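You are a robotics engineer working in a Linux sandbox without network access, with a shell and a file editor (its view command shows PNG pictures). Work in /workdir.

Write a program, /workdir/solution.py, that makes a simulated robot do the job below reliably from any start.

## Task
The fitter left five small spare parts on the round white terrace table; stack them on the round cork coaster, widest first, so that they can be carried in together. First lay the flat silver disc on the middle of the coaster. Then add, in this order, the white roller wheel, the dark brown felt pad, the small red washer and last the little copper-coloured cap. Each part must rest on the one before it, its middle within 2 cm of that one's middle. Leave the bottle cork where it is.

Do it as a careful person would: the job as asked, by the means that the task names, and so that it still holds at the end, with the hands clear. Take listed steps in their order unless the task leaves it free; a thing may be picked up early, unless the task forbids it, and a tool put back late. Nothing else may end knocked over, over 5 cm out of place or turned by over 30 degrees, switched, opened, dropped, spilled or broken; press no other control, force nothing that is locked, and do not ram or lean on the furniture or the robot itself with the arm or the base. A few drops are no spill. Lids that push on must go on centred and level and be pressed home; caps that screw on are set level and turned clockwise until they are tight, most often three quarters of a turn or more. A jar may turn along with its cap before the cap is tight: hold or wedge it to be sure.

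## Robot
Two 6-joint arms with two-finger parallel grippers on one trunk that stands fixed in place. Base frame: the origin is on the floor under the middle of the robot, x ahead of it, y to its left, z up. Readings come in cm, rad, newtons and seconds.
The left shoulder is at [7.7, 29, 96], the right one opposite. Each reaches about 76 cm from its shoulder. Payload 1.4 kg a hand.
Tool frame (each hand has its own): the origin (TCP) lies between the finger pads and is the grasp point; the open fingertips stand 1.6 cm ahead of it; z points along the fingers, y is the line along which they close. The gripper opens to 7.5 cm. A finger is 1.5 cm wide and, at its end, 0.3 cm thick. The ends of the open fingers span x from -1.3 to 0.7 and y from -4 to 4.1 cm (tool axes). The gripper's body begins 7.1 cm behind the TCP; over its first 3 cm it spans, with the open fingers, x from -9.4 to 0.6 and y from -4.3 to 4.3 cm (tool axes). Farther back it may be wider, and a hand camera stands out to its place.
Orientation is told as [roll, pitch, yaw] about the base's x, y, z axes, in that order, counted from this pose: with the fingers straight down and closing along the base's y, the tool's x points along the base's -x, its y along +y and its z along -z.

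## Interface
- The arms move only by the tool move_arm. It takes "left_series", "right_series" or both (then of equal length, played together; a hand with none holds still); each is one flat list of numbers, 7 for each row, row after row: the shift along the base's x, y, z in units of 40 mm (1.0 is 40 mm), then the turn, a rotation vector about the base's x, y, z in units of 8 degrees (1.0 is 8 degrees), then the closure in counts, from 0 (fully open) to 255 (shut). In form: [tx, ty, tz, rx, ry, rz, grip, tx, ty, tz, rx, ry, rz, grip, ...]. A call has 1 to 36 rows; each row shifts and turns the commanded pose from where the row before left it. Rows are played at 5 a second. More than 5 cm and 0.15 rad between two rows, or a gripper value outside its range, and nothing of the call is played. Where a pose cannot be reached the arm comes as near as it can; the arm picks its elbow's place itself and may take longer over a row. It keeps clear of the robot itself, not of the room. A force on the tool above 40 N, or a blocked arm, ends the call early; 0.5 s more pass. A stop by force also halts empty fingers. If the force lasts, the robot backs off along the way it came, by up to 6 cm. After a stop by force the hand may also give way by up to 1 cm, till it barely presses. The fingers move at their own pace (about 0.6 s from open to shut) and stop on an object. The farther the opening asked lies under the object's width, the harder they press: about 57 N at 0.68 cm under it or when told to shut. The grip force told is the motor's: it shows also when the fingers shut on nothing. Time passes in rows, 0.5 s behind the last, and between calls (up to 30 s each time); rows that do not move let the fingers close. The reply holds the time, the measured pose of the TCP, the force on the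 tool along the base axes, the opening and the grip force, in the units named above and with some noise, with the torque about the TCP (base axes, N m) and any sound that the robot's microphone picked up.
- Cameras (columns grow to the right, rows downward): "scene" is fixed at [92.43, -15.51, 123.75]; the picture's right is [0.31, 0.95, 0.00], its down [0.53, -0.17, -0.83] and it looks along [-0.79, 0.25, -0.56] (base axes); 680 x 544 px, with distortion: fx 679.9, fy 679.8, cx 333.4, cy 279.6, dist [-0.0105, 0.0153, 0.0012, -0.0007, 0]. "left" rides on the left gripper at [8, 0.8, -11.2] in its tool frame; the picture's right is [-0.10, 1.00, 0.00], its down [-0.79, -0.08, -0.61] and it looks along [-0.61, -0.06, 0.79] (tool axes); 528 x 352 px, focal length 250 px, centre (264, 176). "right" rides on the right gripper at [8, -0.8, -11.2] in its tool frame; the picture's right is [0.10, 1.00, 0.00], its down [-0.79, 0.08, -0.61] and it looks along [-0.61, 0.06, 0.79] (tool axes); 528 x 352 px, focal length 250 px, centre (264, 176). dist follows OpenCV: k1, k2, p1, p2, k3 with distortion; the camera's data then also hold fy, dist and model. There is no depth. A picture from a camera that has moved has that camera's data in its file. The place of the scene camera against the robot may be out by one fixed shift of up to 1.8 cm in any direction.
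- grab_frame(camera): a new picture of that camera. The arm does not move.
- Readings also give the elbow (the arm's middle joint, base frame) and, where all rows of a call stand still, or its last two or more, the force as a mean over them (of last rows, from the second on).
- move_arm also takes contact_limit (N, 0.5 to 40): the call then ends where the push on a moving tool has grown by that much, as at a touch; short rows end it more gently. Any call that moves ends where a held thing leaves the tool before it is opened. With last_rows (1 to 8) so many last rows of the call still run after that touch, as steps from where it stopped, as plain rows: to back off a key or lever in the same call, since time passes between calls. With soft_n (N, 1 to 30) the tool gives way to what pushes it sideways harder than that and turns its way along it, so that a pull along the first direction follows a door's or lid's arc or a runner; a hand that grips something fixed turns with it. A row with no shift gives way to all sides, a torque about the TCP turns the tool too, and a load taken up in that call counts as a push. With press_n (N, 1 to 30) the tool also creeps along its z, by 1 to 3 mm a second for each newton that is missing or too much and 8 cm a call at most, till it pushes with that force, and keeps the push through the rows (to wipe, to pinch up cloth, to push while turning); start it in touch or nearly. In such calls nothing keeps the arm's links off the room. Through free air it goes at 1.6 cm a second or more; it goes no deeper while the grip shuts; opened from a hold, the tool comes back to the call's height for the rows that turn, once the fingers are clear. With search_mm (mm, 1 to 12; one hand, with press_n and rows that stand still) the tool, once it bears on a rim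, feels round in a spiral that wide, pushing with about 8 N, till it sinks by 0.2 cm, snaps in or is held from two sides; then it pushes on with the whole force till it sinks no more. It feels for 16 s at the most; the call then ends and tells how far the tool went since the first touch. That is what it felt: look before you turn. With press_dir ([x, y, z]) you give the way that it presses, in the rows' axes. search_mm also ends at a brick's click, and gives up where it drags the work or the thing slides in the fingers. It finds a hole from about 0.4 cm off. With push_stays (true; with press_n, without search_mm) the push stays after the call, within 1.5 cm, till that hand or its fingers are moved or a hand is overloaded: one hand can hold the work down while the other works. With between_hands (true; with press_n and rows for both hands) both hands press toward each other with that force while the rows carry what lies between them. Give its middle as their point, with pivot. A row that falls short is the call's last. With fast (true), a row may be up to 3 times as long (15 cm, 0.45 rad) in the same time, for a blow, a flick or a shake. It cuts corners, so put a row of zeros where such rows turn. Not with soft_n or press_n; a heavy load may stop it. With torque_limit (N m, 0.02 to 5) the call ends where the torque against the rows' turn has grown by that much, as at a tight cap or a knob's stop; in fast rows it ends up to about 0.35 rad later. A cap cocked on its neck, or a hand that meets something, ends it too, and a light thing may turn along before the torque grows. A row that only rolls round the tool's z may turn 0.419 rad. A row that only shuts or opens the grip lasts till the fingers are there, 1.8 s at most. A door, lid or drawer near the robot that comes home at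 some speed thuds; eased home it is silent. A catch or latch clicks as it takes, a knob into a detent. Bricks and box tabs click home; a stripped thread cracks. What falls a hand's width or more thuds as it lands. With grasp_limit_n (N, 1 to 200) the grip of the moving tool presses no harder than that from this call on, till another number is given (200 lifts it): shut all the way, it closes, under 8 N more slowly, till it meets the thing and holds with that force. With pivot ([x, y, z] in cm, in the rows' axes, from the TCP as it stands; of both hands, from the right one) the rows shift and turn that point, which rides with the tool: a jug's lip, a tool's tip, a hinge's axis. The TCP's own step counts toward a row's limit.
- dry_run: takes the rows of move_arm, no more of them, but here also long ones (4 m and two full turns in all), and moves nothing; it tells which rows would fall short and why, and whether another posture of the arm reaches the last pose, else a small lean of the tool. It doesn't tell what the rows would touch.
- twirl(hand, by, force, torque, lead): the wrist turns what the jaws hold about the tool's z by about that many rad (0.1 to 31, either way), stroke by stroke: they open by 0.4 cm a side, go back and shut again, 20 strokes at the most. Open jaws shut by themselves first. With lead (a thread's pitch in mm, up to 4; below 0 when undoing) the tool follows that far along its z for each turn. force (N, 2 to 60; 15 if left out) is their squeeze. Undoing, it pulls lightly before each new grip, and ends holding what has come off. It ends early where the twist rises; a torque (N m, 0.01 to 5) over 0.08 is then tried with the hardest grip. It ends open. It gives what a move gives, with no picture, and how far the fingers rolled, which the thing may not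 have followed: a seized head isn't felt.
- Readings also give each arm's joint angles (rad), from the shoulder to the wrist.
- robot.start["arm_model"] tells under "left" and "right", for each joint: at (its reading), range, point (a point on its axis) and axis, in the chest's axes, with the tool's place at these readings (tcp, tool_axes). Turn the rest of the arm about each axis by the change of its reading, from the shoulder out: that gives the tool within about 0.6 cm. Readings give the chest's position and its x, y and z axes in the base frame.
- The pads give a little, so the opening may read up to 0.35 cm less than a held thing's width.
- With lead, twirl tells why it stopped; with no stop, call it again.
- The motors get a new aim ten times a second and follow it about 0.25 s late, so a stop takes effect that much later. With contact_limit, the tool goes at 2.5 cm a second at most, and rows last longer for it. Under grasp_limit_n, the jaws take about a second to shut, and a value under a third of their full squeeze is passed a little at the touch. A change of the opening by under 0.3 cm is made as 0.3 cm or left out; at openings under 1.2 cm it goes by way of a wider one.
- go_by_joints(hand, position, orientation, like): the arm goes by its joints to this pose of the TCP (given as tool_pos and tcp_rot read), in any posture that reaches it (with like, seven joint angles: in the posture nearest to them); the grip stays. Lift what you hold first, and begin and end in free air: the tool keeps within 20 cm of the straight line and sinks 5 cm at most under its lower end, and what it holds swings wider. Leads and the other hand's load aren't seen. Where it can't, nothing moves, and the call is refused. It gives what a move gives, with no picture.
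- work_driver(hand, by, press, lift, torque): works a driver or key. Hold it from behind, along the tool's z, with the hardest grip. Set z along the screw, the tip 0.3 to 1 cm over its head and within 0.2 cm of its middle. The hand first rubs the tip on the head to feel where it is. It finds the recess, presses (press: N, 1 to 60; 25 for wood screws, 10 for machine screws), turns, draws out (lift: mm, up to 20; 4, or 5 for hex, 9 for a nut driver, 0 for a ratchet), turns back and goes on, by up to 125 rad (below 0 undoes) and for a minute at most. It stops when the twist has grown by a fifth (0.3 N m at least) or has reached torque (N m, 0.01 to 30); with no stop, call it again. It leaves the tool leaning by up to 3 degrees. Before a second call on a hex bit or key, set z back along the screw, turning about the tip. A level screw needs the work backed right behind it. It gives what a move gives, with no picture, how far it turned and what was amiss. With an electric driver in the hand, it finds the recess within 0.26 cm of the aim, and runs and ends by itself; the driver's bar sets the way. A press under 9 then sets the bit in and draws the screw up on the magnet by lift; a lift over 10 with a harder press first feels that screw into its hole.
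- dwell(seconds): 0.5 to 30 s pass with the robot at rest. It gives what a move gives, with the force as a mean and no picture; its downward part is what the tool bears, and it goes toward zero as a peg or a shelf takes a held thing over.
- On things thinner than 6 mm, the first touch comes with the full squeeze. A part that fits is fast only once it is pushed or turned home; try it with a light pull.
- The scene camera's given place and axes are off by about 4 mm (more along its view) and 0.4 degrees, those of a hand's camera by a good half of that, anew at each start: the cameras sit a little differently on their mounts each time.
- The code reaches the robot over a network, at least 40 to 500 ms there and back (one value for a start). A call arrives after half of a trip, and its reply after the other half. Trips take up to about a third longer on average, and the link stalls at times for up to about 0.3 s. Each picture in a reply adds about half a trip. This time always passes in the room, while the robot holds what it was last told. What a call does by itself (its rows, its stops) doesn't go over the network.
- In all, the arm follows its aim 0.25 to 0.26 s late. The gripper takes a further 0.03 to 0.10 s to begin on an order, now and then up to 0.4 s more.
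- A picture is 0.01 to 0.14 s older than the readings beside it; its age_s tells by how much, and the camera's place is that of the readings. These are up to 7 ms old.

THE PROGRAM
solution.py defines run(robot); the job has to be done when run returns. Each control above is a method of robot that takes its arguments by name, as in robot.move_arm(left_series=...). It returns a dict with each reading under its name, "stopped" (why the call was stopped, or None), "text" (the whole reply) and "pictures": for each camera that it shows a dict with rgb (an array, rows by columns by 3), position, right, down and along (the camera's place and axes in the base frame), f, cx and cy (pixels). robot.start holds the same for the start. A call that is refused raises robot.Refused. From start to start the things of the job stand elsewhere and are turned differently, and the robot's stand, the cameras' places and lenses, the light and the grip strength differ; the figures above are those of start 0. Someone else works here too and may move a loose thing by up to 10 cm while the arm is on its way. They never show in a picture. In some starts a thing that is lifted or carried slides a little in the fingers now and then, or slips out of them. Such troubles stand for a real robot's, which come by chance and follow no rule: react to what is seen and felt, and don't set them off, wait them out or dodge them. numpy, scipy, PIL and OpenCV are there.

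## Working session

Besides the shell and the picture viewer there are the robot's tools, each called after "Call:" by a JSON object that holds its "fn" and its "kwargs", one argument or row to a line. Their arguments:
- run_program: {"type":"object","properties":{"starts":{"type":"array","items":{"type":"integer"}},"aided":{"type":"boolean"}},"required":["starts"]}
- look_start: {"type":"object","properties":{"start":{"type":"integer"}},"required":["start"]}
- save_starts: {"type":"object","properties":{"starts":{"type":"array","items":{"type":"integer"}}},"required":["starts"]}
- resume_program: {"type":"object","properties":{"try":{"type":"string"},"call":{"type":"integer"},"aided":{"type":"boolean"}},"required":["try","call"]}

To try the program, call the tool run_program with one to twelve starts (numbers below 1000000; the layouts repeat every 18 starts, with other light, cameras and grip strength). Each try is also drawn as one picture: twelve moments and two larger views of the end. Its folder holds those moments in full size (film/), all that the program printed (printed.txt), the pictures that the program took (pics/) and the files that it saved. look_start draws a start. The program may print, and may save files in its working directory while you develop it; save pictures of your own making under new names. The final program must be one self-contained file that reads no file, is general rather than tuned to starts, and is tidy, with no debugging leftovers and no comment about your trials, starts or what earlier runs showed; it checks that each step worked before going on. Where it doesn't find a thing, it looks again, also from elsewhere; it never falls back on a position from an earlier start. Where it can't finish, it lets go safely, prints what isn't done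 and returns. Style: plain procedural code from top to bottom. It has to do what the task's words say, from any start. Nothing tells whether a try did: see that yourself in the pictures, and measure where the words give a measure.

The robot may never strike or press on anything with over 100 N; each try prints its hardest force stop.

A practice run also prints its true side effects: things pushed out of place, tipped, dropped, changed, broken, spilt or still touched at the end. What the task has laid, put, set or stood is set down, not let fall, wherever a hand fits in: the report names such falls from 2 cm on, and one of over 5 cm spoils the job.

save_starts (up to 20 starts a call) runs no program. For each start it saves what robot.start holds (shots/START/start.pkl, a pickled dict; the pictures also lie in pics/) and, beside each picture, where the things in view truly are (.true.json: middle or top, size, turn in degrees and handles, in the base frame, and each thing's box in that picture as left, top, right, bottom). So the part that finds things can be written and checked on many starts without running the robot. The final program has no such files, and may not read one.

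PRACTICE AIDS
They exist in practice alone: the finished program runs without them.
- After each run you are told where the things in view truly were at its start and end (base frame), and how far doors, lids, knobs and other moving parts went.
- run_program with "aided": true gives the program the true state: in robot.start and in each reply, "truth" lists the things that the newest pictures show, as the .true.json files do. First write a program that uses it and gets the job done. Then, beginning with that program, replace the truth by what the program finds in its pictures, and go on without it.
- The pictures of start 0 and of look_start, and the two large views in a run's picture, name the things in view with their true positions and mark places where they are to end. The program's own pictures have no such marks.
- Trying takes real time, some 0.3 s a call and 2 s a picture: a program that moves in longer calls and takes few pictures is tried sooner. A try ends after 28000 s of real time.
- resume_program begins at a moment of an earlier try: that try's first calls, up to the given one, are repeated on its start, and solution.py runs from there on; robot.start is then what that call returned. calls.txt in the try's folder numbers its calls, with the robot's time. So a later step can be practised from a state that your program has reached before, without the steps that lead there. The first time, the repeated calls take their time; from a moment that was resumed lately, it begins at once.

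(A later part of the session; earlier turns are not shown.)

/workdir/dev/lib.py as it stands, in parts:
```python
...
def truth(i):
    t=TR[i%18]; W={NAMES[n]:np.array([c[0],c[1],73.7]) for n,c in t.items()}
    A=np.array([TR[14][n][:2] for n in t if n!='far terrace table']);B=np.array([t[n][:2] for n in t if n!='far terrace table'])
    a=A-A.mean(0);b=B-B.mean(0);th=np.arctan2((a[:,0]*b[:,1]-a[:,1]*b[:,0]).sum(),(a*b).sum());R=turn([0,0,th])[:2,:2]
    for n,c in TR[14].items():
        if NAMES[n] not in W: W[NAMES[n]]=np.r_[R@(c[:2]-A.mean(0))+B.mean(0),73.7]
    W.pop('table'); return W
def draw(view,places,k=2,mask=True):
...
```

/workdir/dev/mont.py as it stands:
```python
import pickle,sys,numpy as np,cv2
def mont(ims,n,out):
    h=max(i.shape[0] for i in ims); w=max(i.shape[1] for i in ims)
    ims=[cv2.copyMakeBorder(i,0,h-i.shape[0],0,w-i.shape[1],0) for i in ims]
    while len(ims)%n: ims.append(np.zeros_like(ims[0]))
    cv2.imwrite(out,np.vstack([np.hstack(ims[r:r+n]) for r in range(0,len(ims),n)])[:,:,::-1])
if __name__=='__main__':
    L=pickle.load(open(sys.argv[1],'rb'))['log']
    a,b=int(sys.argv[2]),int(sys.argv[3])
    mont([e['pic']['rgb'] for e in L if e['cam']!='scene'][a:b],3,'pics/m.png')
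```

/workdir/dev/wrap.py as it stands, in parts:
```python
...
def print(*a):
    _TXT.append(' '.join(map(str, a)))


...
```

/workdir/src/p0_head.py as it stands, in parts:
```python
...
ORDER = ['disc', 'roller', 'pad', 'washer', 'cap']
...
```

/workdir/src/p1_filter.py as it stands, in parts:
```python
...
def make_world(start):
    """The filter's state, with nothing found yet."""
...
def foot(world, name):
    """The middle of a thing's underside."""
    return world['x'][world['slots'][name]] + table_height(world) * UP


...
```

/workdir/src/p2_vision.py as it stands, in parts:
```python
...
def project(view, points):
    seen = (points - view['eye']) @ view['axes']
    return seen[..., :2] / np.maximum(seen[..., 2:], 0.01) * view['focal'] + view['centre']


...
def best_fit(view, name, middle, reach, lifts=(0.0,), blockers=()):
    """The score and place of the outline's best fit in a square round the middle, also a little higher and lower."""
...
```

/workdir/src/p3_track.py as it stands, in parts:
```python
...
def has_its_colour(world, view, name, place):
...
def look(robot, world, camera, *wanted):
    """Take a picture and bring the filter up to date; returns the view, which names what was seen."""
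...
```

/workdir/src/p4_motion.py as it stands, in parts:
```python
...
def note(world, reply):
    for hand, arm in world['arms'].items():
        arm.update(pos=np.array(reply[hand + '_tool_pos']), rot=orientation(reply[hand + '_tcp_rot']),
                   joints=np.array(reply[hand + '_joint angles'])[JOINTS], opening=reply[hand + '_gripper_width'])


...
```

```bash
cd /workdir; cat > dev/tr.sh <<'EOF'
#!/bin/sh
# dev/tr.sh RUN from to
awk -v a=$2 -v b=$3 '/^#/{n=substr($1,2)+0} n>=a && n<=b' runs/$1/trace.txt | sed 's/ | read z [0-9.]*//; s/ ([0-9.]*s)//; s/  */ /g; s/\[ /[/g' | cut -c1-200
EOF
chmod +x dev/tr.sh; grep -n '^==\|^\*\*' -A1 runs/010_start107/trace.txt | grep '#' | cut -c1-12 | tr '\n' ' '; dev/tr.sh 010_start107 111 121; cat > dev/t2.py <<'EOF'
from lib import *
class Fake:
    def __init__(s,p): s.p=p
    def grab_frame(s,camera): return {'pictures':{camera:s.p}}
ims=[]
for i in map(int,sys.argv[1:]):
    s=pickle.load(open(f'shots/{i}/start.pkl','rb')); w=make_world(s); note(w,s); T=truth(i)
    v=look(Fake(s['pictures']['scene']),w,'scene','coaster',*ORDER); off=foot(w,'coaster')-T['coaster']
    print(i,{n:(round(best_fit(v,n,T[n]+off,.8)[0],2),bool(has_its_colour(w,v,n,best_fit(v,n,T[n]+off,.8)[1]))) for n in T})
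    print('  found',{n:round(best_fit(v,n,foot(w,n),.2)[0],2) for n in w['known']})
    c=project(v,foot(w,'coaster')).astype(int)*2
    ims.append(draw(v,{n:foot(w,n) for n in w['known']})[max(c[1]-260,0):c[1]+200,max(c[0]-370,0):c[0]+370])
mont(ims,2,'pics/m.png')
EOF
python3 dev/t2.py 10 17 53
```

```text
5-#4 18s l c 10-#8 25s l  41-#37 66s l 47-#42 75s r 76-#69 111s  104-#95 146s 131-#120 182 158-#146 220 #111 look right z 73.51 coaster 0.96 cap 0.90 disc 0.95 roller 0.75 pad 0.96 | h 4.74 roll 0.1 miss [-0.62 0.13 -2.33] held 0.93 [-0.04 0.02 0. ] near 0.93
#112 170s r cmd [-0.5 -0.23 -1.27] got [-0.51 -0.25 -1.15] tip [44.93 -1.66] h 3.66 roll 0.1 tilt 8.6 w 1.83 F [-4. -4. 1.] g 15 miss [0.03 0. -1.24]
#113 171s r cmd [0.01 0.03 -0.66] got [0.27 0.16 -0.33] tip [45.22 -1.5 ] h 3.31 roll -0.1 tilt 9.2 w 1.83 F [-1. -1. 2.] g 15 miss [-0.3 0.05 -0.89]
#114 look right z 73.51 coaster 0.97 cap 0.88 disc 0.96 roller 0.76 pad 0.96 | h 3.32 roll -0.1 miss [-0.28 0.03 -0.9 ] held 0.73 [0.08 0. 0. ] near 0.73
#115 173s r cmd [-0.31 -0.11 -0.53] got [-0.5 -0.25 -0.94] tip [44.68 -1.77] h 2.41 roll -0.1 tilt 8.7 w 1.83 F [6. 3. 2.] g 15 miss [0.25 0.01 -0.03]
#116 174s r cmd [0.19 -0.01 0.34] got [0.02 -0.05 0.01] tip [44.69 -1.82] h 2.43 roll -0.1 tilt 8.5 w 1.83 F [-1. -1. 0.] g 15 miss [0.27 0.06 -0.04]
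#117 176s r cmd [0. 0. 0.] got [0.01 -0.01 -0.02] tip [44.7 -1.83] h 2.41 roll -0.1 tilt 8.5 w 2.93 F [-2. -2. -0.] g 0 miss [0.27 0.07 -0.02]
#118 178s r cmd [0.26 0.11 3.75] got [0.01 -0.06 2.95] tip [44.72 -1.86] h 5.34 roll -0.1 tilt 8.7 w 2.93 F [-0. -0. -2.] g 0
#119 look right z 73.50 coaster 0.97 cap 0.89 cork 0.79 disc 0.93 washer 0.91 | h 5.23 roll -0.1 miss [-0.02 0.56 -2.84]
** stacked disc [-0.1 0.07 0.06] roller [-0.05 0.17 0.02] pad [-0.12 -0.07 -0. ] washer [-0.5 0.26 0. ]
== cap: right tilt 27 swing 0 at [56.66 -3.89 73.48] level -0.02 tip_shift [0.12 -0.05 0.17]
#120 182s r cmd [11.29 -2.65 1.61] got [11.32 -2.23 2.78] tip [56.58 -3.54] h 7.43 roll -0.4 tilt 26.7 w 7.48 F [-6. -3. 0.] g 0 miss [-0.28 -0.3 -7.15]
#121 look right z 73.65 cap 0.92 cork 0.91 | h 7.55 roll -0.1 miss [-0.16 -0.52 -7.27]
10 {'disc': (0.83, True), 'coaster': (0.98, True), 'roller': (0.68, True), 'pad': (0.98, True), 'washer': (0.88, True), 'cap': (0.91, True), 'cork': (0.9, True)}
  found {'coaster': 0.98, 'cap': 0.91, 'cork': 0.9, 'washer': 0.88, 'roller': 0.68}
17 {'disc': (0.93, True), 'coaster': (0.98, True), 'roller': (0.76, False), 'pad': (0.98, True), 'washer': (0.8, True), 'cap': (0.94, True), 'cork': (0.92, True)}
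  found {'coaster': 0.98, 'pad': 0.98, 'cap': 0.94, 'disc': 0.93, 'cork': 0.92, 'washer': 0.8}
53 {'disc': (0.86, True), 'coaster': (0.98, True), 'roller': (0.7, True), 'pad': (0.97, True), 'washer': (0.79, True), 'cap': (0.74, True), 'cork': (0.88, True)}
  found {'coaster': 0.98, 'pad': 0.97, 'cork': 0.88, 'disc': 0.87, 'washer': 0.79, 'cap': 0.77}
```

View /workdir/pics/m.png

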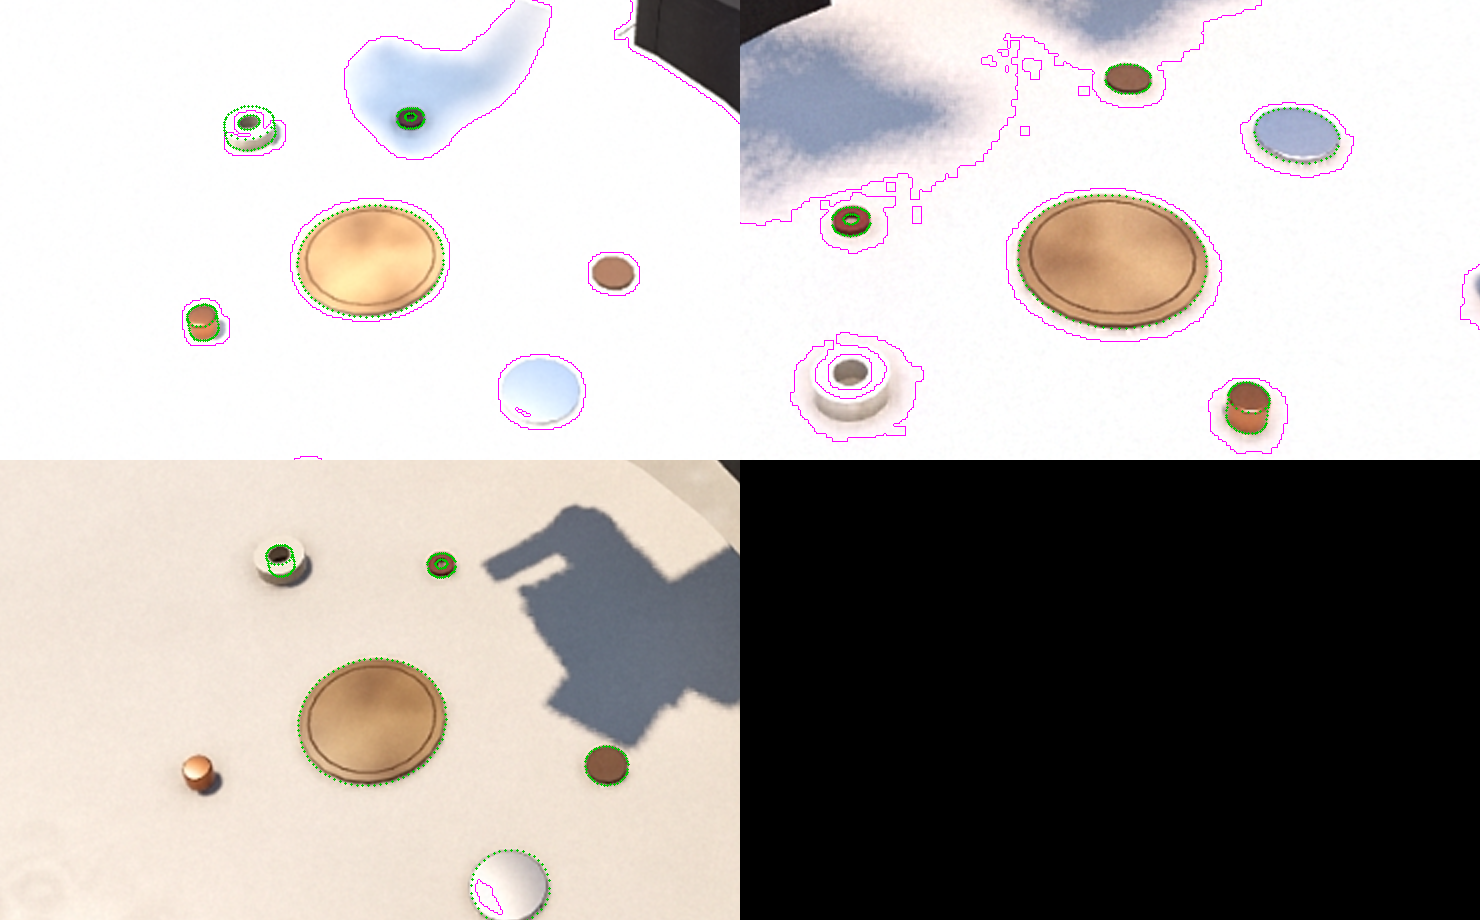

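```bash
cd /workdir && wc -l src/*.py && cat src/p0_head.py src/p1_filter.py src/p2_vision.py
```

```text
  111 src/p0_head.py
  131 src/p1_filter.py
  192 src/p2_vision.py
  156 src/p3_track.py
  113 src/p4_motion.py
   78 src/p5_plan.py
  266 src/p6_job.py
 1047 total
"""Stack five small round parts on the cork coaster, widest first.

The things are upright cylinders of known size, found by their outlines and colours.  One Kalman
filter holds their places together with the errors of the cameras and of the arms' readings, so
that every picture also tells where the fingertips truly are.  Lengths are in cm, angles in rad.
"""
import cv2
import numpy as np
from scipy.spatial.transform import Rotation

# Radius, height and radius of the hole.
SHAPES = {
    'coaster': (4.77, 0.4, 0.0),
    'cork': (1.1, 4.0, 0.0),
    'roller': (1.77, 1.2, 0.74),
    'pad': (1.35, 0.36, 0.0),
    'cap': (0.89, 1.4, 0.0),
    'washer': (0.98, 0.38, 0.4),
    'disc': (2.34, 0.4, 0.0),
}
BEVEL = 0.06
# Least and most of a top's red over green, green over blue and brightness, as log ratios to the table's.
COLOURS = {
    'coaster': ([0.08, 0.10, -1.2], [0.40, 0.50, 0.2]),
    'cork': ([0.00, 0.05, -0.9], [0.30, 0.45, 0.4]),
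    'roller': ([-0.12, -0.12, -0.35], [0.15, 0.18, 0.7]),
    'pad': ([0.10, -0.10, -1.9], [0.50, 0.40, -0.3]),
    'cap': ([0.10, 0.08, -1.8], [0.65, 0.60, 0.2]),
    'washer': ([0.30, -0.30, -2.0], [1.20, 0.25, -0.4]),
    'disc': ([-0.30, -0.35, -1.3], [0.10, 0.12, 0.5]),
}
ORDER = ['disc', 'roller', 'pad', 'washer', 'cap']
HANDS = ('left', 'right')
JOINTS = [0, 1, 3, 4, 5, 6]
UP = np.array([0.0, 0.0, 1.0])
FINGERS_DOWN = np.diag([-1.0, 1.0, -1.0])
FULL_OPENING = 7.5
SEARCH_RADIUS = 31.0
TRAVEL_HEIGHT = 8.0
GRIP_FORCE = 12
SHOULDER_SLACK = 0.016
MOST_LAG = 1.5
MOST_OFF_CENTRE = 0.8
ATTEMPTS = 20
# Place and rotation vector of each hand's camera in its tool frame.
MOUNTS = {'left': ([7.98, 0.70, -11.21], [-0.4962, -0.5475, 1.6016]),
          'right': ([7.98, -0.78, -11.21], [-0.5333, -0.4838, 1.4153])}
# Corners of a finger in the tool frame, with y counted outward from its gripping face.
FINGER = [[0.65, 0, 1.6], [0.65, 0.2, 1.6], [0, 0, 1.6], [-5.5, 0, -5.5], [0.65, 0, -6.2], [0.65, 2.4, -6.2]]


class Setback(Exception):
    """A step did not work."""


def turn(vector):
    return Rotation.from_rotvec(vector).as_matrix()


def turn_vector(matrix):
    return Rotation.from_matrix(matrix).as_rotvec()


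def orientation(angles):
    return Rotation.from_euler('xyz', angles).as_matrix() @ FINGERS_DOWN


def length(vector):
    return float(np.linalg.norm(vector))


# ---------------------------------------------------------------- arm geometry

def make_arm(start, hand):
    model = start['arm_model'][hand]
    chest = np.array(start['chest position'])
    axes = np.array(model['axis'])[JOINTS]
    return {'grip': 0.0, 'parked': False,
            'command': (np.array(start[hand + '_tool_pos']), orientation(start[hand + '_tcp_rot'])),
            'at': np.array(model['at'])[JOINTS],
            'range': np.array(model['range'])[JOINTS],
            'points': np.array(model['point'])[JOINTS] + chest,
            'axes': axes / np.linalg.norm(axes, axis=1, keepdims=True),
            'tcp': np.array(model['tcp']) + chest,
            'tool': Rotation.from_matrix(np.array(model['tool_axes']).T).as_matrix(),
            'mount': (np.array(MOUNTS[hand][0]), turn(MOUNTS[hand][1]))}


def forward(arm, joints):
    """The tool's place and axes at these joint angles, and each joint's point and axis."""
    rot, shift, points, axes = np.eye(3), np.zeros(3), [], []
    for point, axis, step in zip(arm['points'], arm['axes'], turn(arm['axes'] * (joints - arm['at'])[:, None])):
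        points.append(rot @ point + shift)
        axes.append(rot @ axis)
        shift = shift + rot @ (point - step @ point)
        rot = rot @ step
    return rot @ arm['tcp'] + shift, rot @ arm['tool'], np.array(points), np.array(axes)


def inverse(arm, pos, rot):
    """The joint angles for a tool pose, and whether they reach it."""
    joints = arm['at'].copy()
    for _ in range(25):
        now, now_rot, points, axes = forward(arm, joints)
        miss = np.r_[pos - now, turn_vector(rot @ now_rot.T)]
        if np.abs(miss).max() < 1e-4:
            return joints, bool(np.all((joints > arm['range'][:, 0] + 0.1) & (joints < arm['range'][:, 1] - 0.1)))
        step = np.linalg.lstsq(np.vstack([np.cross(axes, now - points).T, axes.T]), miss, rcond=None)[0]
        joints = joints + step * min(1.0, 0.3 / np.abs(step).max())
        joints[2] = max(joints[2], 0.4)
    return joints, False


# ---------------------------------------------------------------- the filter

def make_world(start):
    """The filter's state, with nothing found yet."""
    arm_spread = np.r_[[0.4] * 3, [0.06] * 3, [0.006] * 6, [0.01] * 3, [0.3] * 3, [0.004] * 2]
    spreads = {'table': [3.0], 'scene': [1.0] * 3 + [0.007] * 3, 'left': arm_spread, 'right': arm_spread,
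               'jitter': [0.04] * 3 + [0.002] * 3, **{name: [10.0] * 3 for name in SHAPES}}
    ends = np.cumsum([len(s) for s in spreads.values()])
    slots = {name: slice(end - len(s), end) for (name, s), end in zip(spreads.items(), ends)}
    x = np.zeros(ends[-1])
    x[slots['table']] = 74.0
    return {'x': x, 'cov': np.diag(np.concatenate(list(spreads.values())) ** 2), 'slots': slots,
            'spreads': spreads, 'known': [], 'stack': ['coaster'], 'held': None, 'tried': [],
            'arms': {hand: make_arm(start, hand) for hand in HANDS}}


def reset(world, name, value, spread):
    """Give one part of the state a new value that is tied to nothing else."""
    slot = world['slots'][name]
    world['x'][slot] = value
    world['cov'][slot, :] = world['cov'][:, slot] = 0
    world['cov'][slot, slot] = np.eye(slot.stop - slot.start) * np.square(spread)


def loosen(world, name, spreads):
    """Add doubt to the first numbers of one part of the state."""
    first = world['slots'][name].start + np.arange(len(spreads))
    world['cov'][first, first] += np.square(spreads)


def remember(world, name, place, spread):
    """Note a thing's place anew; its level over the table is known far better than where on that level it is."""
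    level = 0.0 if name == 'coaster' else place[2] - table_height(world)
    reset(world, name, [*place[:2], level], [spread, spread, 0.02])
    if name not in world['known']:
        world['known'].append(name)


def forget(world, name):
    if name in world['known']:
        world['known'].remove(name)


def table_height(world):
    return world['x'][world['slots']['table']][0]


def foot(world, name):
    """The middle of a thing's underside."""
    return world['x'][world['slots'][name]] + table_height(world) * UP


def top_of(world, name):
    return foot(world, name) + SHAPES[name][1] * UP


def on_stack(world, place):
    """Whether a place is higher than the coaster's top."""
    return place[2] > table_height(world) + SHAPES['coaster'][1] + 0.2


def error_map(world, hand, pos, rot, joints):
    """The matrix that takes the state to the error (shift and turn, tool axes) of a reading.

    The error is made of a fixed part at the tool, an offset in each joint, sag under gravity in
    the three pitch joints, and a shift and lean of the arm's foot.
    """
    _, _, points, axes = forward(world['arms'][hand], joints)
    by_joint = np.vstack([np.cross(axes, pos - points).T, axes.T])
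    loads = np.sum(np.cross((pos + points[3]) / 2 - points, -UP) * axes, axis=1) / 40
    leans = np.vstack([np.cross(np.eye(3)[:2], pos - points[0]).T, np.eye(3)[:, :2]])
    in_base = np.hstack([by_joint, (by_joint * loads)[:, 1:4], np.eye(6)[:, :3], leans])
    rows = np.zeros((6, len(world['x'])))
    rows[:, world['slots'][hand]] = np.hstack([np.eye(6), np.kron(np.eye(2), rot.T) @ in_base])
    rows[:, world['slots']['jitter']] = np.eye(6)
    return rows


def corrected(world, pos, rot, rows):
    error = rows @ world['x']
    return pos + rot @ error[:3], rot @ turn(error[3:])


def aim_view(world, view):
    """Set the view's camera to where the filter now has it."""
    pos, rot = corrected(world, *view['frame'], view['rows'])
    view['pivot'], view['eye'], view['axes'] = pos, pos + rot @ view['mount'][0], rot @ view['mount'][1]


def shift_slopes(world, view, name, points, directions):
    """How the state moves a thing's points against the camera, along one direction for each."""
    rot = view['frame'][1]
    half_turned = rot @ turn(view['rows'][3:] @ world['x'] / 2)
    slopes = -np.c_[directions @ rot, np.cross(points - view['pivot'], directions) @ half_turned] @ view['rows']
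    slopes[:, world['slots'][name]] += directions
    slopes[:, world['slots']['table']] += directions[:, 2:]
    return slopes


def edge_terms(world, view, name, edges):
    """A thing's edge points as measurements: misses (pixels) and their slopes to the state."""
    offsets, pixels, normals = edges
    points = foot(world, name) + offsets
    seen = (points - view['eye']) @ view['axes']
    flat = normals * view['focal'] / seen[:, 2:]
    directions = np.c_[flat, -np.sum(flat * seen[:, :2], axis=1) / seen[:, 2]] @ view['axes'].T
    misses = np.sum((pixels - project(view, points)) * normals, axis=1)
    return misses, shift_slopes(world, view, name, points, directions)


def absorb(world, view, sightings):
    """Update the filter with the things' edge points; returns how badly they fit it."""
    before, known = world['x'].copy(), np.linalg.inv(world['cov'])
    for step in range(6):
        aim_view(world, view)
        info, pull = known.copy(), known @ (before - world['x'])
        cost = (before - world['x']) @ pull
        for name, edges in sightings.items():
            misses, slopes = edge_terms(world, view, name, edges)
            shared = np.c_[0.3 * edges[2], np.full(len(misses), 0.6)] * (2 if name == 'disc' else 1)
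            stray = misses - shared @ np.linalg.lstsq(shared, misses, rcond=None)[0]
            weights = np.linalg.inv(np.diag(0.4 + 1.5 * stray ** 2) + shared @ shared.T)
            info += slopes.T @ weights @ slopes
            pull += slopes.T @ weights @ misses
            cost += misses @ weights @ misses - np.sum(stray ** 2 / (0.4 + 1.5 * stray ** 2))
        world['x'] = world['x'] + np.linalg.solve(info, pull)
    world['cov'] = np.linalg.inv(info)
    aim_view(world, view)
    return cost


# ---------------------------------------------------------------- pictures

def edge_field(gx, gy):
    """Each pixel's edge direction as a vector at twice its angle: long on a sharp edge, short on a soft shadow."""
    doubled = np.dstack([(gx * gx - gy * gy).mean(2), (2 * gx * gy).mean(2)])
    power = np.linalg.norm(doubled, axis=2) + 1e-12
    sharp = cv2.morphologyEx(np.sqrt(power), cv2.MORPH_TOPHAT, cv2.getStructuringElement(cv2.MORPH_ELLIPSE, (7, 7)))
    return doubled * (sharp ** 2 / (sharp ** 2 + 0.005 ** 2) / power)[..., None]


def make_view(world, camera, picture):
    """A picture's edges, the pixels that glare and the gripper leave free, and its camera."""
    rgb = picture['rgb']
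    focal = np.array([picture['f'], picture.get('fy', picture['f'])])
    centre = np.array([picture['cx'], picture['cy']]) - 0.5
    if picture.get('dist') is not None:
        lens = np.array([[focal[0], 0, centre[0]], [0, focal[1], centre[1]], [0, 0, 1]])
        rgb = cv2.undistort(rgb, lens, np.array(picture['dist'], float))
    shade = cv2.GaussianBlur(np.log(rgb.astype(np.float32) + 60), (0, 0), 0.7)
    gx, gy = cv2.Scharr(shade, -1, 1, 0, scale=1 / 32), cv2.Scharr(shade, -1, 0, 1, scale=1 / 32)
    view = {'camera': camera, 'rgb': rgb, 'gx': gx, 'gy': gy, 'focal': focal, 'centre': centre}
    eye = np.array(picture['position'], float)
    axes = Rotation.from_matrix(np.array([picture['right'], picture['down'], picture['along']]).T).as_matrix()
    free = np.zeros(rgb.shape[:2], np.float32)
    free[3:-3, 3:-3] = cv2.erode(rgb.min(2), np.ones((5, 5), np.uint8))[3:-3, 3:-3] < 246
    if camera == 'scene':
        rows = np.zeros((6, len(world['x'])))
        rows[:, world['slots']['scene']] = np.eye(6)
        view.update(frame=(eye, axes), mount=(np.zeros(3), np.eye(3)), rows=rows)
    else:
        arm = world['arms'][camera]
        rot = axes @ arm['mount'][1].T
        pos = eye - rot @ arm['mount'][0]
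        posture_change = length(arm['joints'] - arm.get('pictured_joints', arm['joints']))
        loosen(world, camera, np.sqrt(posture_change) * np.repeat([0.12, 0.004], 3))
        arm.update(pos=pos, rot=rot, pictured_joints=arm['joints'])
        view.update(frame=(pos, rot), mount=arm['mount'], rows=error_map(world, camera, pos, rot, arm['joints']))
        free[gripper_mask(view, arm)] = 0
    view['edge'] = np.dstack([edge_field(gx, gy) * free[..., None], free])
    reset(world, 'jitter', 0.0, world['spreads']['jitter'])
    aim_view(world, view)
    return view


def gripper_mask(view, arm):
    own = dict(view, eye=arm['mount'][0] - arm.get('tip_shift', 0), axes=arm['mount'][1])
    mask = np.zeros(view['rgb'].shape[:2], np.uint8)
    for side in (-1, 1):
        corners = (np.array(FINGER) + [0, arm['opening'] / 2, 0]) * [1, side, 1]
        cv2.fillConvexPoly(mask, cv2.convexHull(np.round(project(own, corners)).astype(np.int32)), 1)
    mask[255:, 60:470] = 1
    grow = 5 if 'tip_shift' in arm else 15
    return cv2.dilate(mask, np.ones((grow, grow), np.uint8)) > 0


def project(view, points):
    seen = (points - view['eye']) @ view['axes']
    return seen[..., :2] / np.maximum(seen[..., 2:], 0.01) * view['focal'] + view['centre']


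def sample(image, pixels):
    """The image's values at any array of pixel places; zero outside it."""
    flat = np.clip(pixels, -99, 9999).astype(np.float32).reshape(-1, 2)
    padded = np.vstack([flat, np.zeros((-len(flat) % 512, 2), np.float32)]).reshape(-1, 512, 2)
    values = cv2.remap(image, padded, None, cv2.INTER_LINEAR).reshape((-1,) + image.shape[2:])
    return values[:len(flat)].reshape(pixels.shape[:-1] + image.shape[2:])


def outline(view, name, place):
    """Points on the edges that a thing standing here shows (from its foot), and their normals in the picture."""
    radius, height, hole = SHAPES[name]
    to_eye = view['eye'] - place
    facing = np.arctan2(to_eye[1], to_eye[0])
    near = np.arccos(radius / max(radius, length(to_eye[:2])))
    count = 80 if name == 'coaster' else 40
    angles = (np.arange(count) + 0.5) / count * 2 * np.pi - np.pi
    front = np.abs(angles) < near
    arcs = [(radius, height - BEVEL, angles[~front]), (radius, BEVEL / 2, angles[front])]
    if height > 1:
        arcs.append((radius, height - BEVEL, angles[front][::2]))
    if hole:
        arcs.append((hole, height - BEVEL, angles[::2]))
    points, tangents = [], []
    for ring, z, arc in arcs:
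        c, s = np.cos(arc + facing), np.sin(arc + facing)
        points.append(np.c_[ring * c, ring * s, z + 0 * c])
        tangents.append(np.c_[-s, c, 0 * c] * (-1 if ring == hole else 1))
    for side in (-1, 1) if height > 1 and near > 0.3 else ():
        z = np.arange(0.25, height, 0.25)
        at = facing + side * near
        points.append(np.c_[0 * z + radius * np.cos(at), 0 * z + radius * np.sin(at), z])
        tangents.append(np.tile(side * UP, (len(z), 1)))
    points, tangents = np.vstack(points), np.vstack(tangents)
    along = project(view, place + points + 0.01 * tangents) - project(view, place + points)
    along /= np.linalg.norm(along, axis=1, keepdims=True) + 1e-12
    return points, np.c_[-along[:, 1], along[:, 0]]


def hidden(view, points, blockers):
    """Which points lie behind one of the blockers, each a (name, place of its foot)."""
    behind = np.zeros(len(points), bool)
    rays = view['eye'] - points
    for name, place in blockers:
        radius, height, _ = SHAPES[name]
        low = np.maximum((place[2] - points[:, 2]) / rays[:, 2], 0)
        high = (place[2] + height - points[:, 2]) / rays[:, 2]
        to_axis = place[:2] - points[:, :2]
        nearest = np.sum(to_axis * rays[:, :2], axis=1) / np.sum(rays[:, :2] ** 2, axis=1)
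        nearest = np.minimum(np.maximum(nearest, low), high)
        gap = np.linalg.norm(to_axis - nearest[:, None] * rays[:, :2], axis=1)
        behind |= (high > 1e-4) & (gap < radius + 0.12)
    return behind


def agreement(view, pixels, normals):
    """How well the picture's edges run across the normals (-1 to 1), and whether the pixels are free."""
    edge = sample(view['edge'], pixels)
    nx, ny = normals[..., 0], normals[..., 1]
    return edge[..., 0] * (nx * nx - ny * ny) + edge[..., 1] * 2 * nx * ny, edge[..., 2]


def best_fit(view, name, middle, reach, lifts=(0.0,), blockers=()):
    """The score and place of the outline's best fit in a square round the middle, also a little higher and lower."""
    depth = (middle - view['eye']) @ view['axes'][:, 2]
    if depth < 5:
        return 0.0, middle
    points, normals = outline(view, name, middle)
    whole = len(points)
    shown = ~hidden(view, middle + points, blockers)
    points, normals = points[shown], normals[shown]
    if len(points) < 0.45 * whole:
        return 0.0, middle
    best = middle
    for half, step in ((reach, 1.4), (1.5 * depth / view['focal'][0], 0.4)):
        ticks = np.linspace(-half, half, 2 * int(half * view['focal'][0] / depth / step + 1) + 1)
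        grid = np.stack(np.meshgrid(ticks, ticks, [0.0]), axis=-1).reshape(-1, 3)
        towards_eye = (view['eye'] - middle) / (view['eye'] - middle)[2]
        places = np.vstack([best + grid + lift * towards_eye for lift in lifts])
        fits, free = agreement(view, project(view, places[:, None] + points), normals)
        scores = fits.sum(1) / np.maximum(free.sum(1), 0.6 * len(points))
        best, lifts = places[scores.argmax()], (0.0,)
    return float(scores.max()), best


def find_edges(view, name, place, blockers=()):
    """The picture's edge next to each point of the thing's outline: (offsets from the foot, pixels, normals)."""
    points, normals = outline(view, name, place)
    pixels = project(view, place + points)
    steps = np.arange(-2.25, 2.3, 0.25)
    lines = pixels[:, None] + steps[:, None] * normals[:, None]
    across = sample(view['gx'], lines) * normals[:, None, :1] + sample(view['gy'], lines) * normals[:, None, 1:]
    strength = cv2.GaussianBlur(np.linalg.norm(across, axis=2), (7, 1), 1.3)
    peak = strength.argmax(1)
    pixels = pixels + steps[peak, None] * normals
    fits, free = agreement(view, pixels, normals)
    good = (peak > 0) & (peak < len(steps) - 1) & (fits > 0.25) & (free > 0.99) & ~hidden(view, place + points, blockers)
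    return points[good], pixels[good], normals[good]


def ring_colour(view, middle, radii):
    """The median colour on level circles round the middle."""
    angles = np.linspace(0, 2 * np.pi, 24, endpoint=False)
    points = middle + np.array(radii)[:, None, None] * np.c_[np.cos(angles), np.sin(angles), 0 * angles]
    pixels = project(view, points.reshape(-1, 3))
    free = sample(view['edge'], pixels)[:, 2] > 0.99
    return np.median(sample(view['rgb'], pixels[free]), axis=0) if free.sum() > 4 else np.zeros(3)


def measure_fingertips(arm, view):
    """Find the open fingertips' shift against the camera, as dark tips on the brightest ground seen behind them."""
    arm['backdrop'] = np.maximum(arm.get('backdrop', 0), view['rgb'].max(2).astype(np.float32))
    own = dict(view, eye=arm['mount'][0], axes=arm['mount'][1])
    misses, slopes = [], []
    for side in (-1, 1):
        tip = np.array([0.63, side * (arm['opening'] / 2 + 0.16), 1.45])
        expected = project(own, tip)
        offsets = np.stack(np.meshgrid(np.arange(-16, 16, 0.25), np.arange(-14, 20, 0.25)), axis=-1)
        patch = sample(arm['backdrop'], expected + offsets)
        finger, ground = np.percentile(patch[-8:], 10), np.percentile(patch, 70)
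        for _ in range(2):
            labels = cv2.connectedComponents((patch < (finger + ground) / 2).astype(np.uint8))[1]
            dark = offsets[labels == labels[-1, patch[-1].argmin()]]
            end = dark[dark[:, 1] < dark[:, 1].min() + 3]
            found = end.mean(0) - [0, 1.65]
            ground = np.median(sample(arm['backdrop'], expected + found + [[-3, -3], [0, -3.5], [3, -3]]))
        if ground < finger + 40 or not 3 < np.ptp(end[:, 0]) < 10 or found[1] < -13:
            return
        misses.append(found)
        slopes.append((project(own, tip + 0.01 * np.eye(3)) - expected).T / 0.01)
    arm['tip_shift'] = np.linalg.lstsq(np.vstack(slopes + [3 * np.eye(3)]), np.r_[tuple(misses) + (0, 0, 0)], rcond=None)[0]
```

```bash
cd /workdir && cat src/p3_track.py src/p4_motion.py
```

```text
# ---------------------------------------------------------------- finding and following the things

def others(world, name):
    """Everything else that is known, as (name, place of its foot)."""
    things = [(other, foot(world, other)) for other in world['known'] if other != name]
    if world['held'] and world['held']['name'] != name:
        things.append((world['held']['name'], held_place(world, world['held'])))
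    return things


def doubt(world, view, name):
    """How unsure a thing's place is in this view: across its level, and in height."""
    place = foot(world, name)
    slopes = shift_slopes(world, view, name, np.tile(place, (3, 1)), np.eye(3))
    slopes[:2] -= np.outer((view['eye'] - place)[:2] / (view['eye'] - place)[2], slopes[2])
    cov = slopes @ world['cov'] @ slopes.T
    return np.sqrt(np.linalg.eigvalsh(cov[:2, :2])[-1]), np.sqrt(cov[2, 2])


def trial_lifts(view, name, place, spread):
    """Heights to try, so close that the outline changes by about a pixel from one to the next."""
    to_eye = view['eye'] - place
    step = 1.2 * to_eye[2] * length(to_eye) / view['focal'][0] / SHAPES[name][0]
    count = min(int(2 * spread / step + 0.5), 4)
    return np.arange(-count, count + 1) * step


def in_plain_view(world, view, name):
    place = foot(world, name)
    points = place + outline(view, name, place)[0]
    free = sample(view['edge'], project(view, points))[:, 2] * ~hidden(view, points, others(world, name))
    return free.mean() > 0.8 and length(place - view['eye']) < view['focal'][0] / 6


def track(world, view):
    """Update the filter with the known things that show where they should; returns their names."""
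    before = world['x'].copy(), world['cov'].copy()

    def misfit(sightings, left_out=None):
        world['x'], world['cov'] = before[0].copy(), before[1].copy()
        return absorb(world, view, {name: edges for name, edges in sightings.items() if name != left_out})

    for _ in range(2):
        sightings = {}
        for name in world['known']:
            across, upward = doubt(world, view, name)
            expected, blockers = foot(world, name), others(world, name)
            lifts = trial_lifts(view, name, expected, upward)
            score, place = best_fit(view, name, expected, min(3 * across + 0.3, 4.0), lifts, blockers)
            edges = find_edges(view, name, place, blockers) if score > least_score(world, name, expected) else [[]]
            if len(edges[0]) >= 12:
                sightings[name] = edges
        while (cost := misfit(sightings)) > 30:
            worst = min(sightings, key=lambda name: misfit(sightings, name))
            del sightings[worst]
    return set(sightings)


def least_score(world, name, place):
    """The stack's many rims pass for half of any outline; the white roller on the white table shows the least of its own."""
    if name != 'coaster' and on_stack(world, place):
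        return 0.64
    return 0.42 if name == 'roller' else 0.55


def resting_place(world, view, place):
    """Where along this line of sight a part would lie: on the stack, on the coaster or on the table."""
    per_height = (view['eye'] - place) / (view['eye'] - place)[2]
    for other in reversed(world['stack']):
        there = place + per_height * (top_of(world, other)[2] - place[2])
        if length(there - top_of(world, other)) < SHAPES[other][0]:
            return there
    return place + per_height * (table_height(world) - place[2])


def has_its_colour(world, view, name, place):
    radius, height, hole = SHAPES[name]
    top = ring_colour(view, place + height * UP, hole + np.array([0.35, 0.65]) * (radius - hole))
    if name != 'coaster' and length((place - foot(world, 'coaster'))[:2]) < SHAPES['coaster'][0] + radius / 2:
        place, radius = foot(world, 'coaster'), SHAPES['coaster'][0]
    ground = ring_colour(view, place, [radius + 0.6, radius + 1.2])
    ratios = np.log(top + 8) - np.log(ground + 8)
    tint = np.array([ratios[0] - ratios[1], ratios[1] - ratios[2], ratios.mean()])
    on_table = ground.max() > 55 and -0.7 < np.log((ground[0] + 8) / (ground[2] + 8)) < 0.35
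    return on_table and np.all(tint > COLOURS[name][0]) and np.all(tint < COLOURS[name][1])


def earlier_grasps(world, name, place):
    """The grasps that were begun for a part at this place."""
    return [grasp for grasp in world['tried'] if grasp['name'] == name and length(place - grasp['origin']) < 1.5]


def candidates(world, view, name):
    """Fits of a thing anywhere on the table or the stack that the view shows, as (score, name, place)."""
    first = 'coaster' not in world['known']
    middles = [np.array([x, y, table_height(world)]) for x in range(15, 80, 5) for y in range(-45, 50, 5)]
    if not first:
        middles = [middle for middle in middles if length(middle - foot(world, 'coaster')) < SEARCH_RADIUS]
    if name in ORDER:
        middles += [top_of(world, other) for other in world['stack'][1:]]
    found = []
    for middle in middles:
        if np.abs(project(view, middle) - view['centre']).max() > 400 or length(middle - view['eye']) > view['focal'][0] / 5:
            continue
        score, place = best_fit(view, name, middle, 2.5, trial_lifts(view, name, middle, 2.0 if first else 0.0))
        if score > 0.4 and name != 'coaster':
            score, place = best_fit(view, name, resting_place(world, view, place), 0.3)
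        score -= 0.1 * len(earlier_grasps(world, name, place))
        if score > least_score(world, name, place) and has_its_colour(world, view, name, place):
            found.append((score, name, place))
    return found


def overlaps(view, name, place, other, base):
    """Whether a fit at this place covers, in the picture, another thing that it does not lie on."""
    if base[2] + SHAPES[other][1] < place[2] + 0.1 or 'coaster' in (name, other):
        return False
    return (hidden(view, np.array([place + 0.5 * SHAPES[name][1] * UP]), [(other, base)])[0]
            or hidden(view, np.array([base + 0.5 * SHAPES[other][1] * UP]), [(name, place)])[0])


def discover(world, view, missing, wanted):
    """Search the whole view for the missing things, the best fits first; a weak fit counts only for a wanted one."""
    found = sorted((fit for name in missing for fit in candidates(world, view, name)), key=lambda fit: -fit[0])
    sightings = {}
    for score, name, place in found:
        if name in view['seen'] or score < 0.72 and name not in wanted:
            continue
        edges = find_edges(view, name, place, [(other, foot(world, other)) for other in view['seen']])
        if len(edges[0]) >= 12 and not any(overlaps(view, name, place, *other) for other in others(world, name)):
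            remember(world, name, place, 5.0)
            view['seen'].add(name)
            sightings[name] = edges
    absorb(world, view, sightings)


def look(robot, world, camera, *wanted):
    """Take a picture and bring the filter up to date; returns the view, which names what was seen."""
    view = make_view(world, camera, robot.grab_frame(camera=camera)['pictures'][camera])
    if camera != 'scene' and world['arms'][camera]['opening'] > FULL_OPENING - 0.1:
        measure_fingertips(world['arms'][camera], view)
    view['seen'] = track(world, view)
    held = world['held'] and world['held']['name']
    missing = [name for name in SHAPES if name not in [*view['seen'], *world['stack'][1:], held]
               and (name in wanted or name not in world['known'] or in_plain_view(world, view, name))]
    if 'coaster' in missing:
        missing.remove('coaster')
        discover(world, view, ['coaster'], wanted)
        for name in world['stack'][1:]:
            if length((foot(world, name) - foot(world, 'coaster'))[:2]) > 2 and name not in view['seen']:
                remember(world, name, np.r_[foot(world, 'coaster')[:2], foot(world, name)[2]], 0.5)
    if 'coaster' in world['known']:
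        discover(world, view, missing, wanted)
    return view


# ---------------------------------------------------------------- moving

def note(world, reply):
    for hand, arm in world['arms'].items():
        arm.update(pos=np.array(reply[hand + '_tool_pos']), rot=orientation(reply[hand + '_tcp_rot']),
                   joints=np.array(reply[hand + '_joint angles'])[JOINTS], opening=reply[hand + '_gripper_width'])


def tool_pose(world, hand):
    """Where the tool truly is."""
    arm = world['arms'][hand]
    pos, rot = corrected(world, arm['pos'], arm['rot'], error_map(world, hand, arm['pos'], arm['rot'], arm['joints']))
    return pos + rot @ arm.get('tip_shift', np.zeros(3)), rot


def reading_for(world, hand, pos, rot):
    """The reading at which the tool truly has this pose."""
    arm = world['arms'][hand]
    read_pos, read_rot = pos, rot
    for _ in range(2):
        error = error_map(world, hand, read_pos, read_rot, inverse(arm, read_pos, read_rot)[0]) @ world['x']
        read_rot = rot @ turn(-error[3:])
        read_pos = pos - rot @ arm.get('tip_shift', np.zeros(3)) - read_rot @ error[:3]
    return read_pos, read_rot


def play(robot, world, hand, steps, **options):
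    """Play steps (shift and turn) with the hand's present grip, and let the arm come to rest."""
    arm = world['arms'][hand]
    steps = [*steps, np.zeros(6)]
    for first in range(0, len(steps), 36):
        rows = [[*step[:3] / 4, *np.degrees(step[3:]) / 8, arm['grip']] for step in steps[first:first + 36]]
        reply = robot.move_arm(**{hand + '_series': np.ravel(rows).tolist()}, **options)
        note(world, reply)
        for step in steps[first:first + 36]:
            arm['command'] = arm['command'][0] + step[:3], turn(step[3:]) @ arm['command'][1]
        if reply['stopped'] or 'short by' in reply['text']:
            arm['command'] = arm['pos'], arm['rot']
        if reply['stopped']:
            raise Setback(f"the {hand} arm was stopped: {reply['stopped']}")


def relax(robot, world, hand):
    """Take the command back to where friction holds the arm, so that no joint is about to slip."""
    arm = world['arms'][hand]
    pos, rot = arm['pos'], arm['rot']
    play(robot, world, hand, eased(np.r_[pos - arm['command'][0], turn_vector(rot @ arm['command'][1].T)], 2.0))
    if length(arm['pos'] - pos) > 0.3:
        arm['command'] = arm['pos'], arm['rot']


def eased(way, pace):
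    """A shift and turn as steps of about this pace (cm a row), with a soft start and end."""
    shares = np.linspace(0, 1, int(max(length(way[:3]), length(way[3:]) / 0.03) / pace) + 3)
    return list(np.outer(np.diff(shares ** 2 * (3 - 2 * shares)), way))


def move(robot, world, hand, poses, pace=3.0):
    """Go through these true poses on straight lines."""
    arm = world['arms'][hand]
    pos, rot, steps = arm['pos'], arm['rot'], []
    for pose in poses:
        to_pos, to_rot = reading_for(world, hand, *pose)
        steps += eased(np.r_[to_pos - pos, turn_vector(to_rot @ rot.T)], pace)
        pos, rot = to_pos, to_rot
    play(robot, world, hand, steps)


def lift(robot, world, hand, height):
    """Rise straight up.  The shoulder's friction is taken up first, or the fingertips would start off backward."""
    pos, _, points, axes = forward(world['arms'][hand], world['arms'][hand]['joints'])
    slack = SHOULDER_SLACK * np.r_[np.cross(axes[1], pos - points[1]), axes[1]]
    play(robot, world, hand, [slack * np.sign(slack[2])] + eased(np.r_[height * UP, 0, 0, 0], 1.0))


def set_opening(world, hand, opening):
    """Set the opening that the hand's next rows ask for."""
    world['arms'][hand]['grip'] = float(np.clip(255 * (1 - opening / FULL_OPENING), 0, 255))


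def work_fingers(robot, world, hand, opening, rows, **options):
    """Open or shut the fingers while the arm stands still for so many rows."""
    set_opening(world, hand, opening)
    play(robot, world, hand, [np.zeros(6)] * rows, **options)


def bearing(world, hand, place):
    """The direction from the arm's foot to a place."""
    way = place - world['arms'][hand]['points'][0]
    return np.arctan2(way[1], way[0])


def leaning(heading, tilt):
    """The tool with its fingers tilted forward, toward the heading, and closing level."""
    return orientation([0, -tilt, heading])


def travel(robot, world, hand, pos, rot):
    """Rise above everything on the table, if need be, and go to this pose."""
    now, now_rot = tool_pose(world, hand)
    rise = table_height(world) + TRAVEL_HEIGHT - now[2]
    move(robot, world, hand, [(now + rise * UP, now_rot)] * int(rise > 0.5) + [(pos, rot)])
    world['arms'][hand]['parked'] = False


def park(robot, world, hand):
    arm = world['arms'][hand]
    if not arm['parked']:
        pos = arm['points'][0] * [1, 1, 0] + [20, 11 if hand == 'left' else -11, 100]
        travel(robot, world, hand, pos, leaning(bearing(world, hand, pos), 0.15))
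        arm['parked'] = True
```

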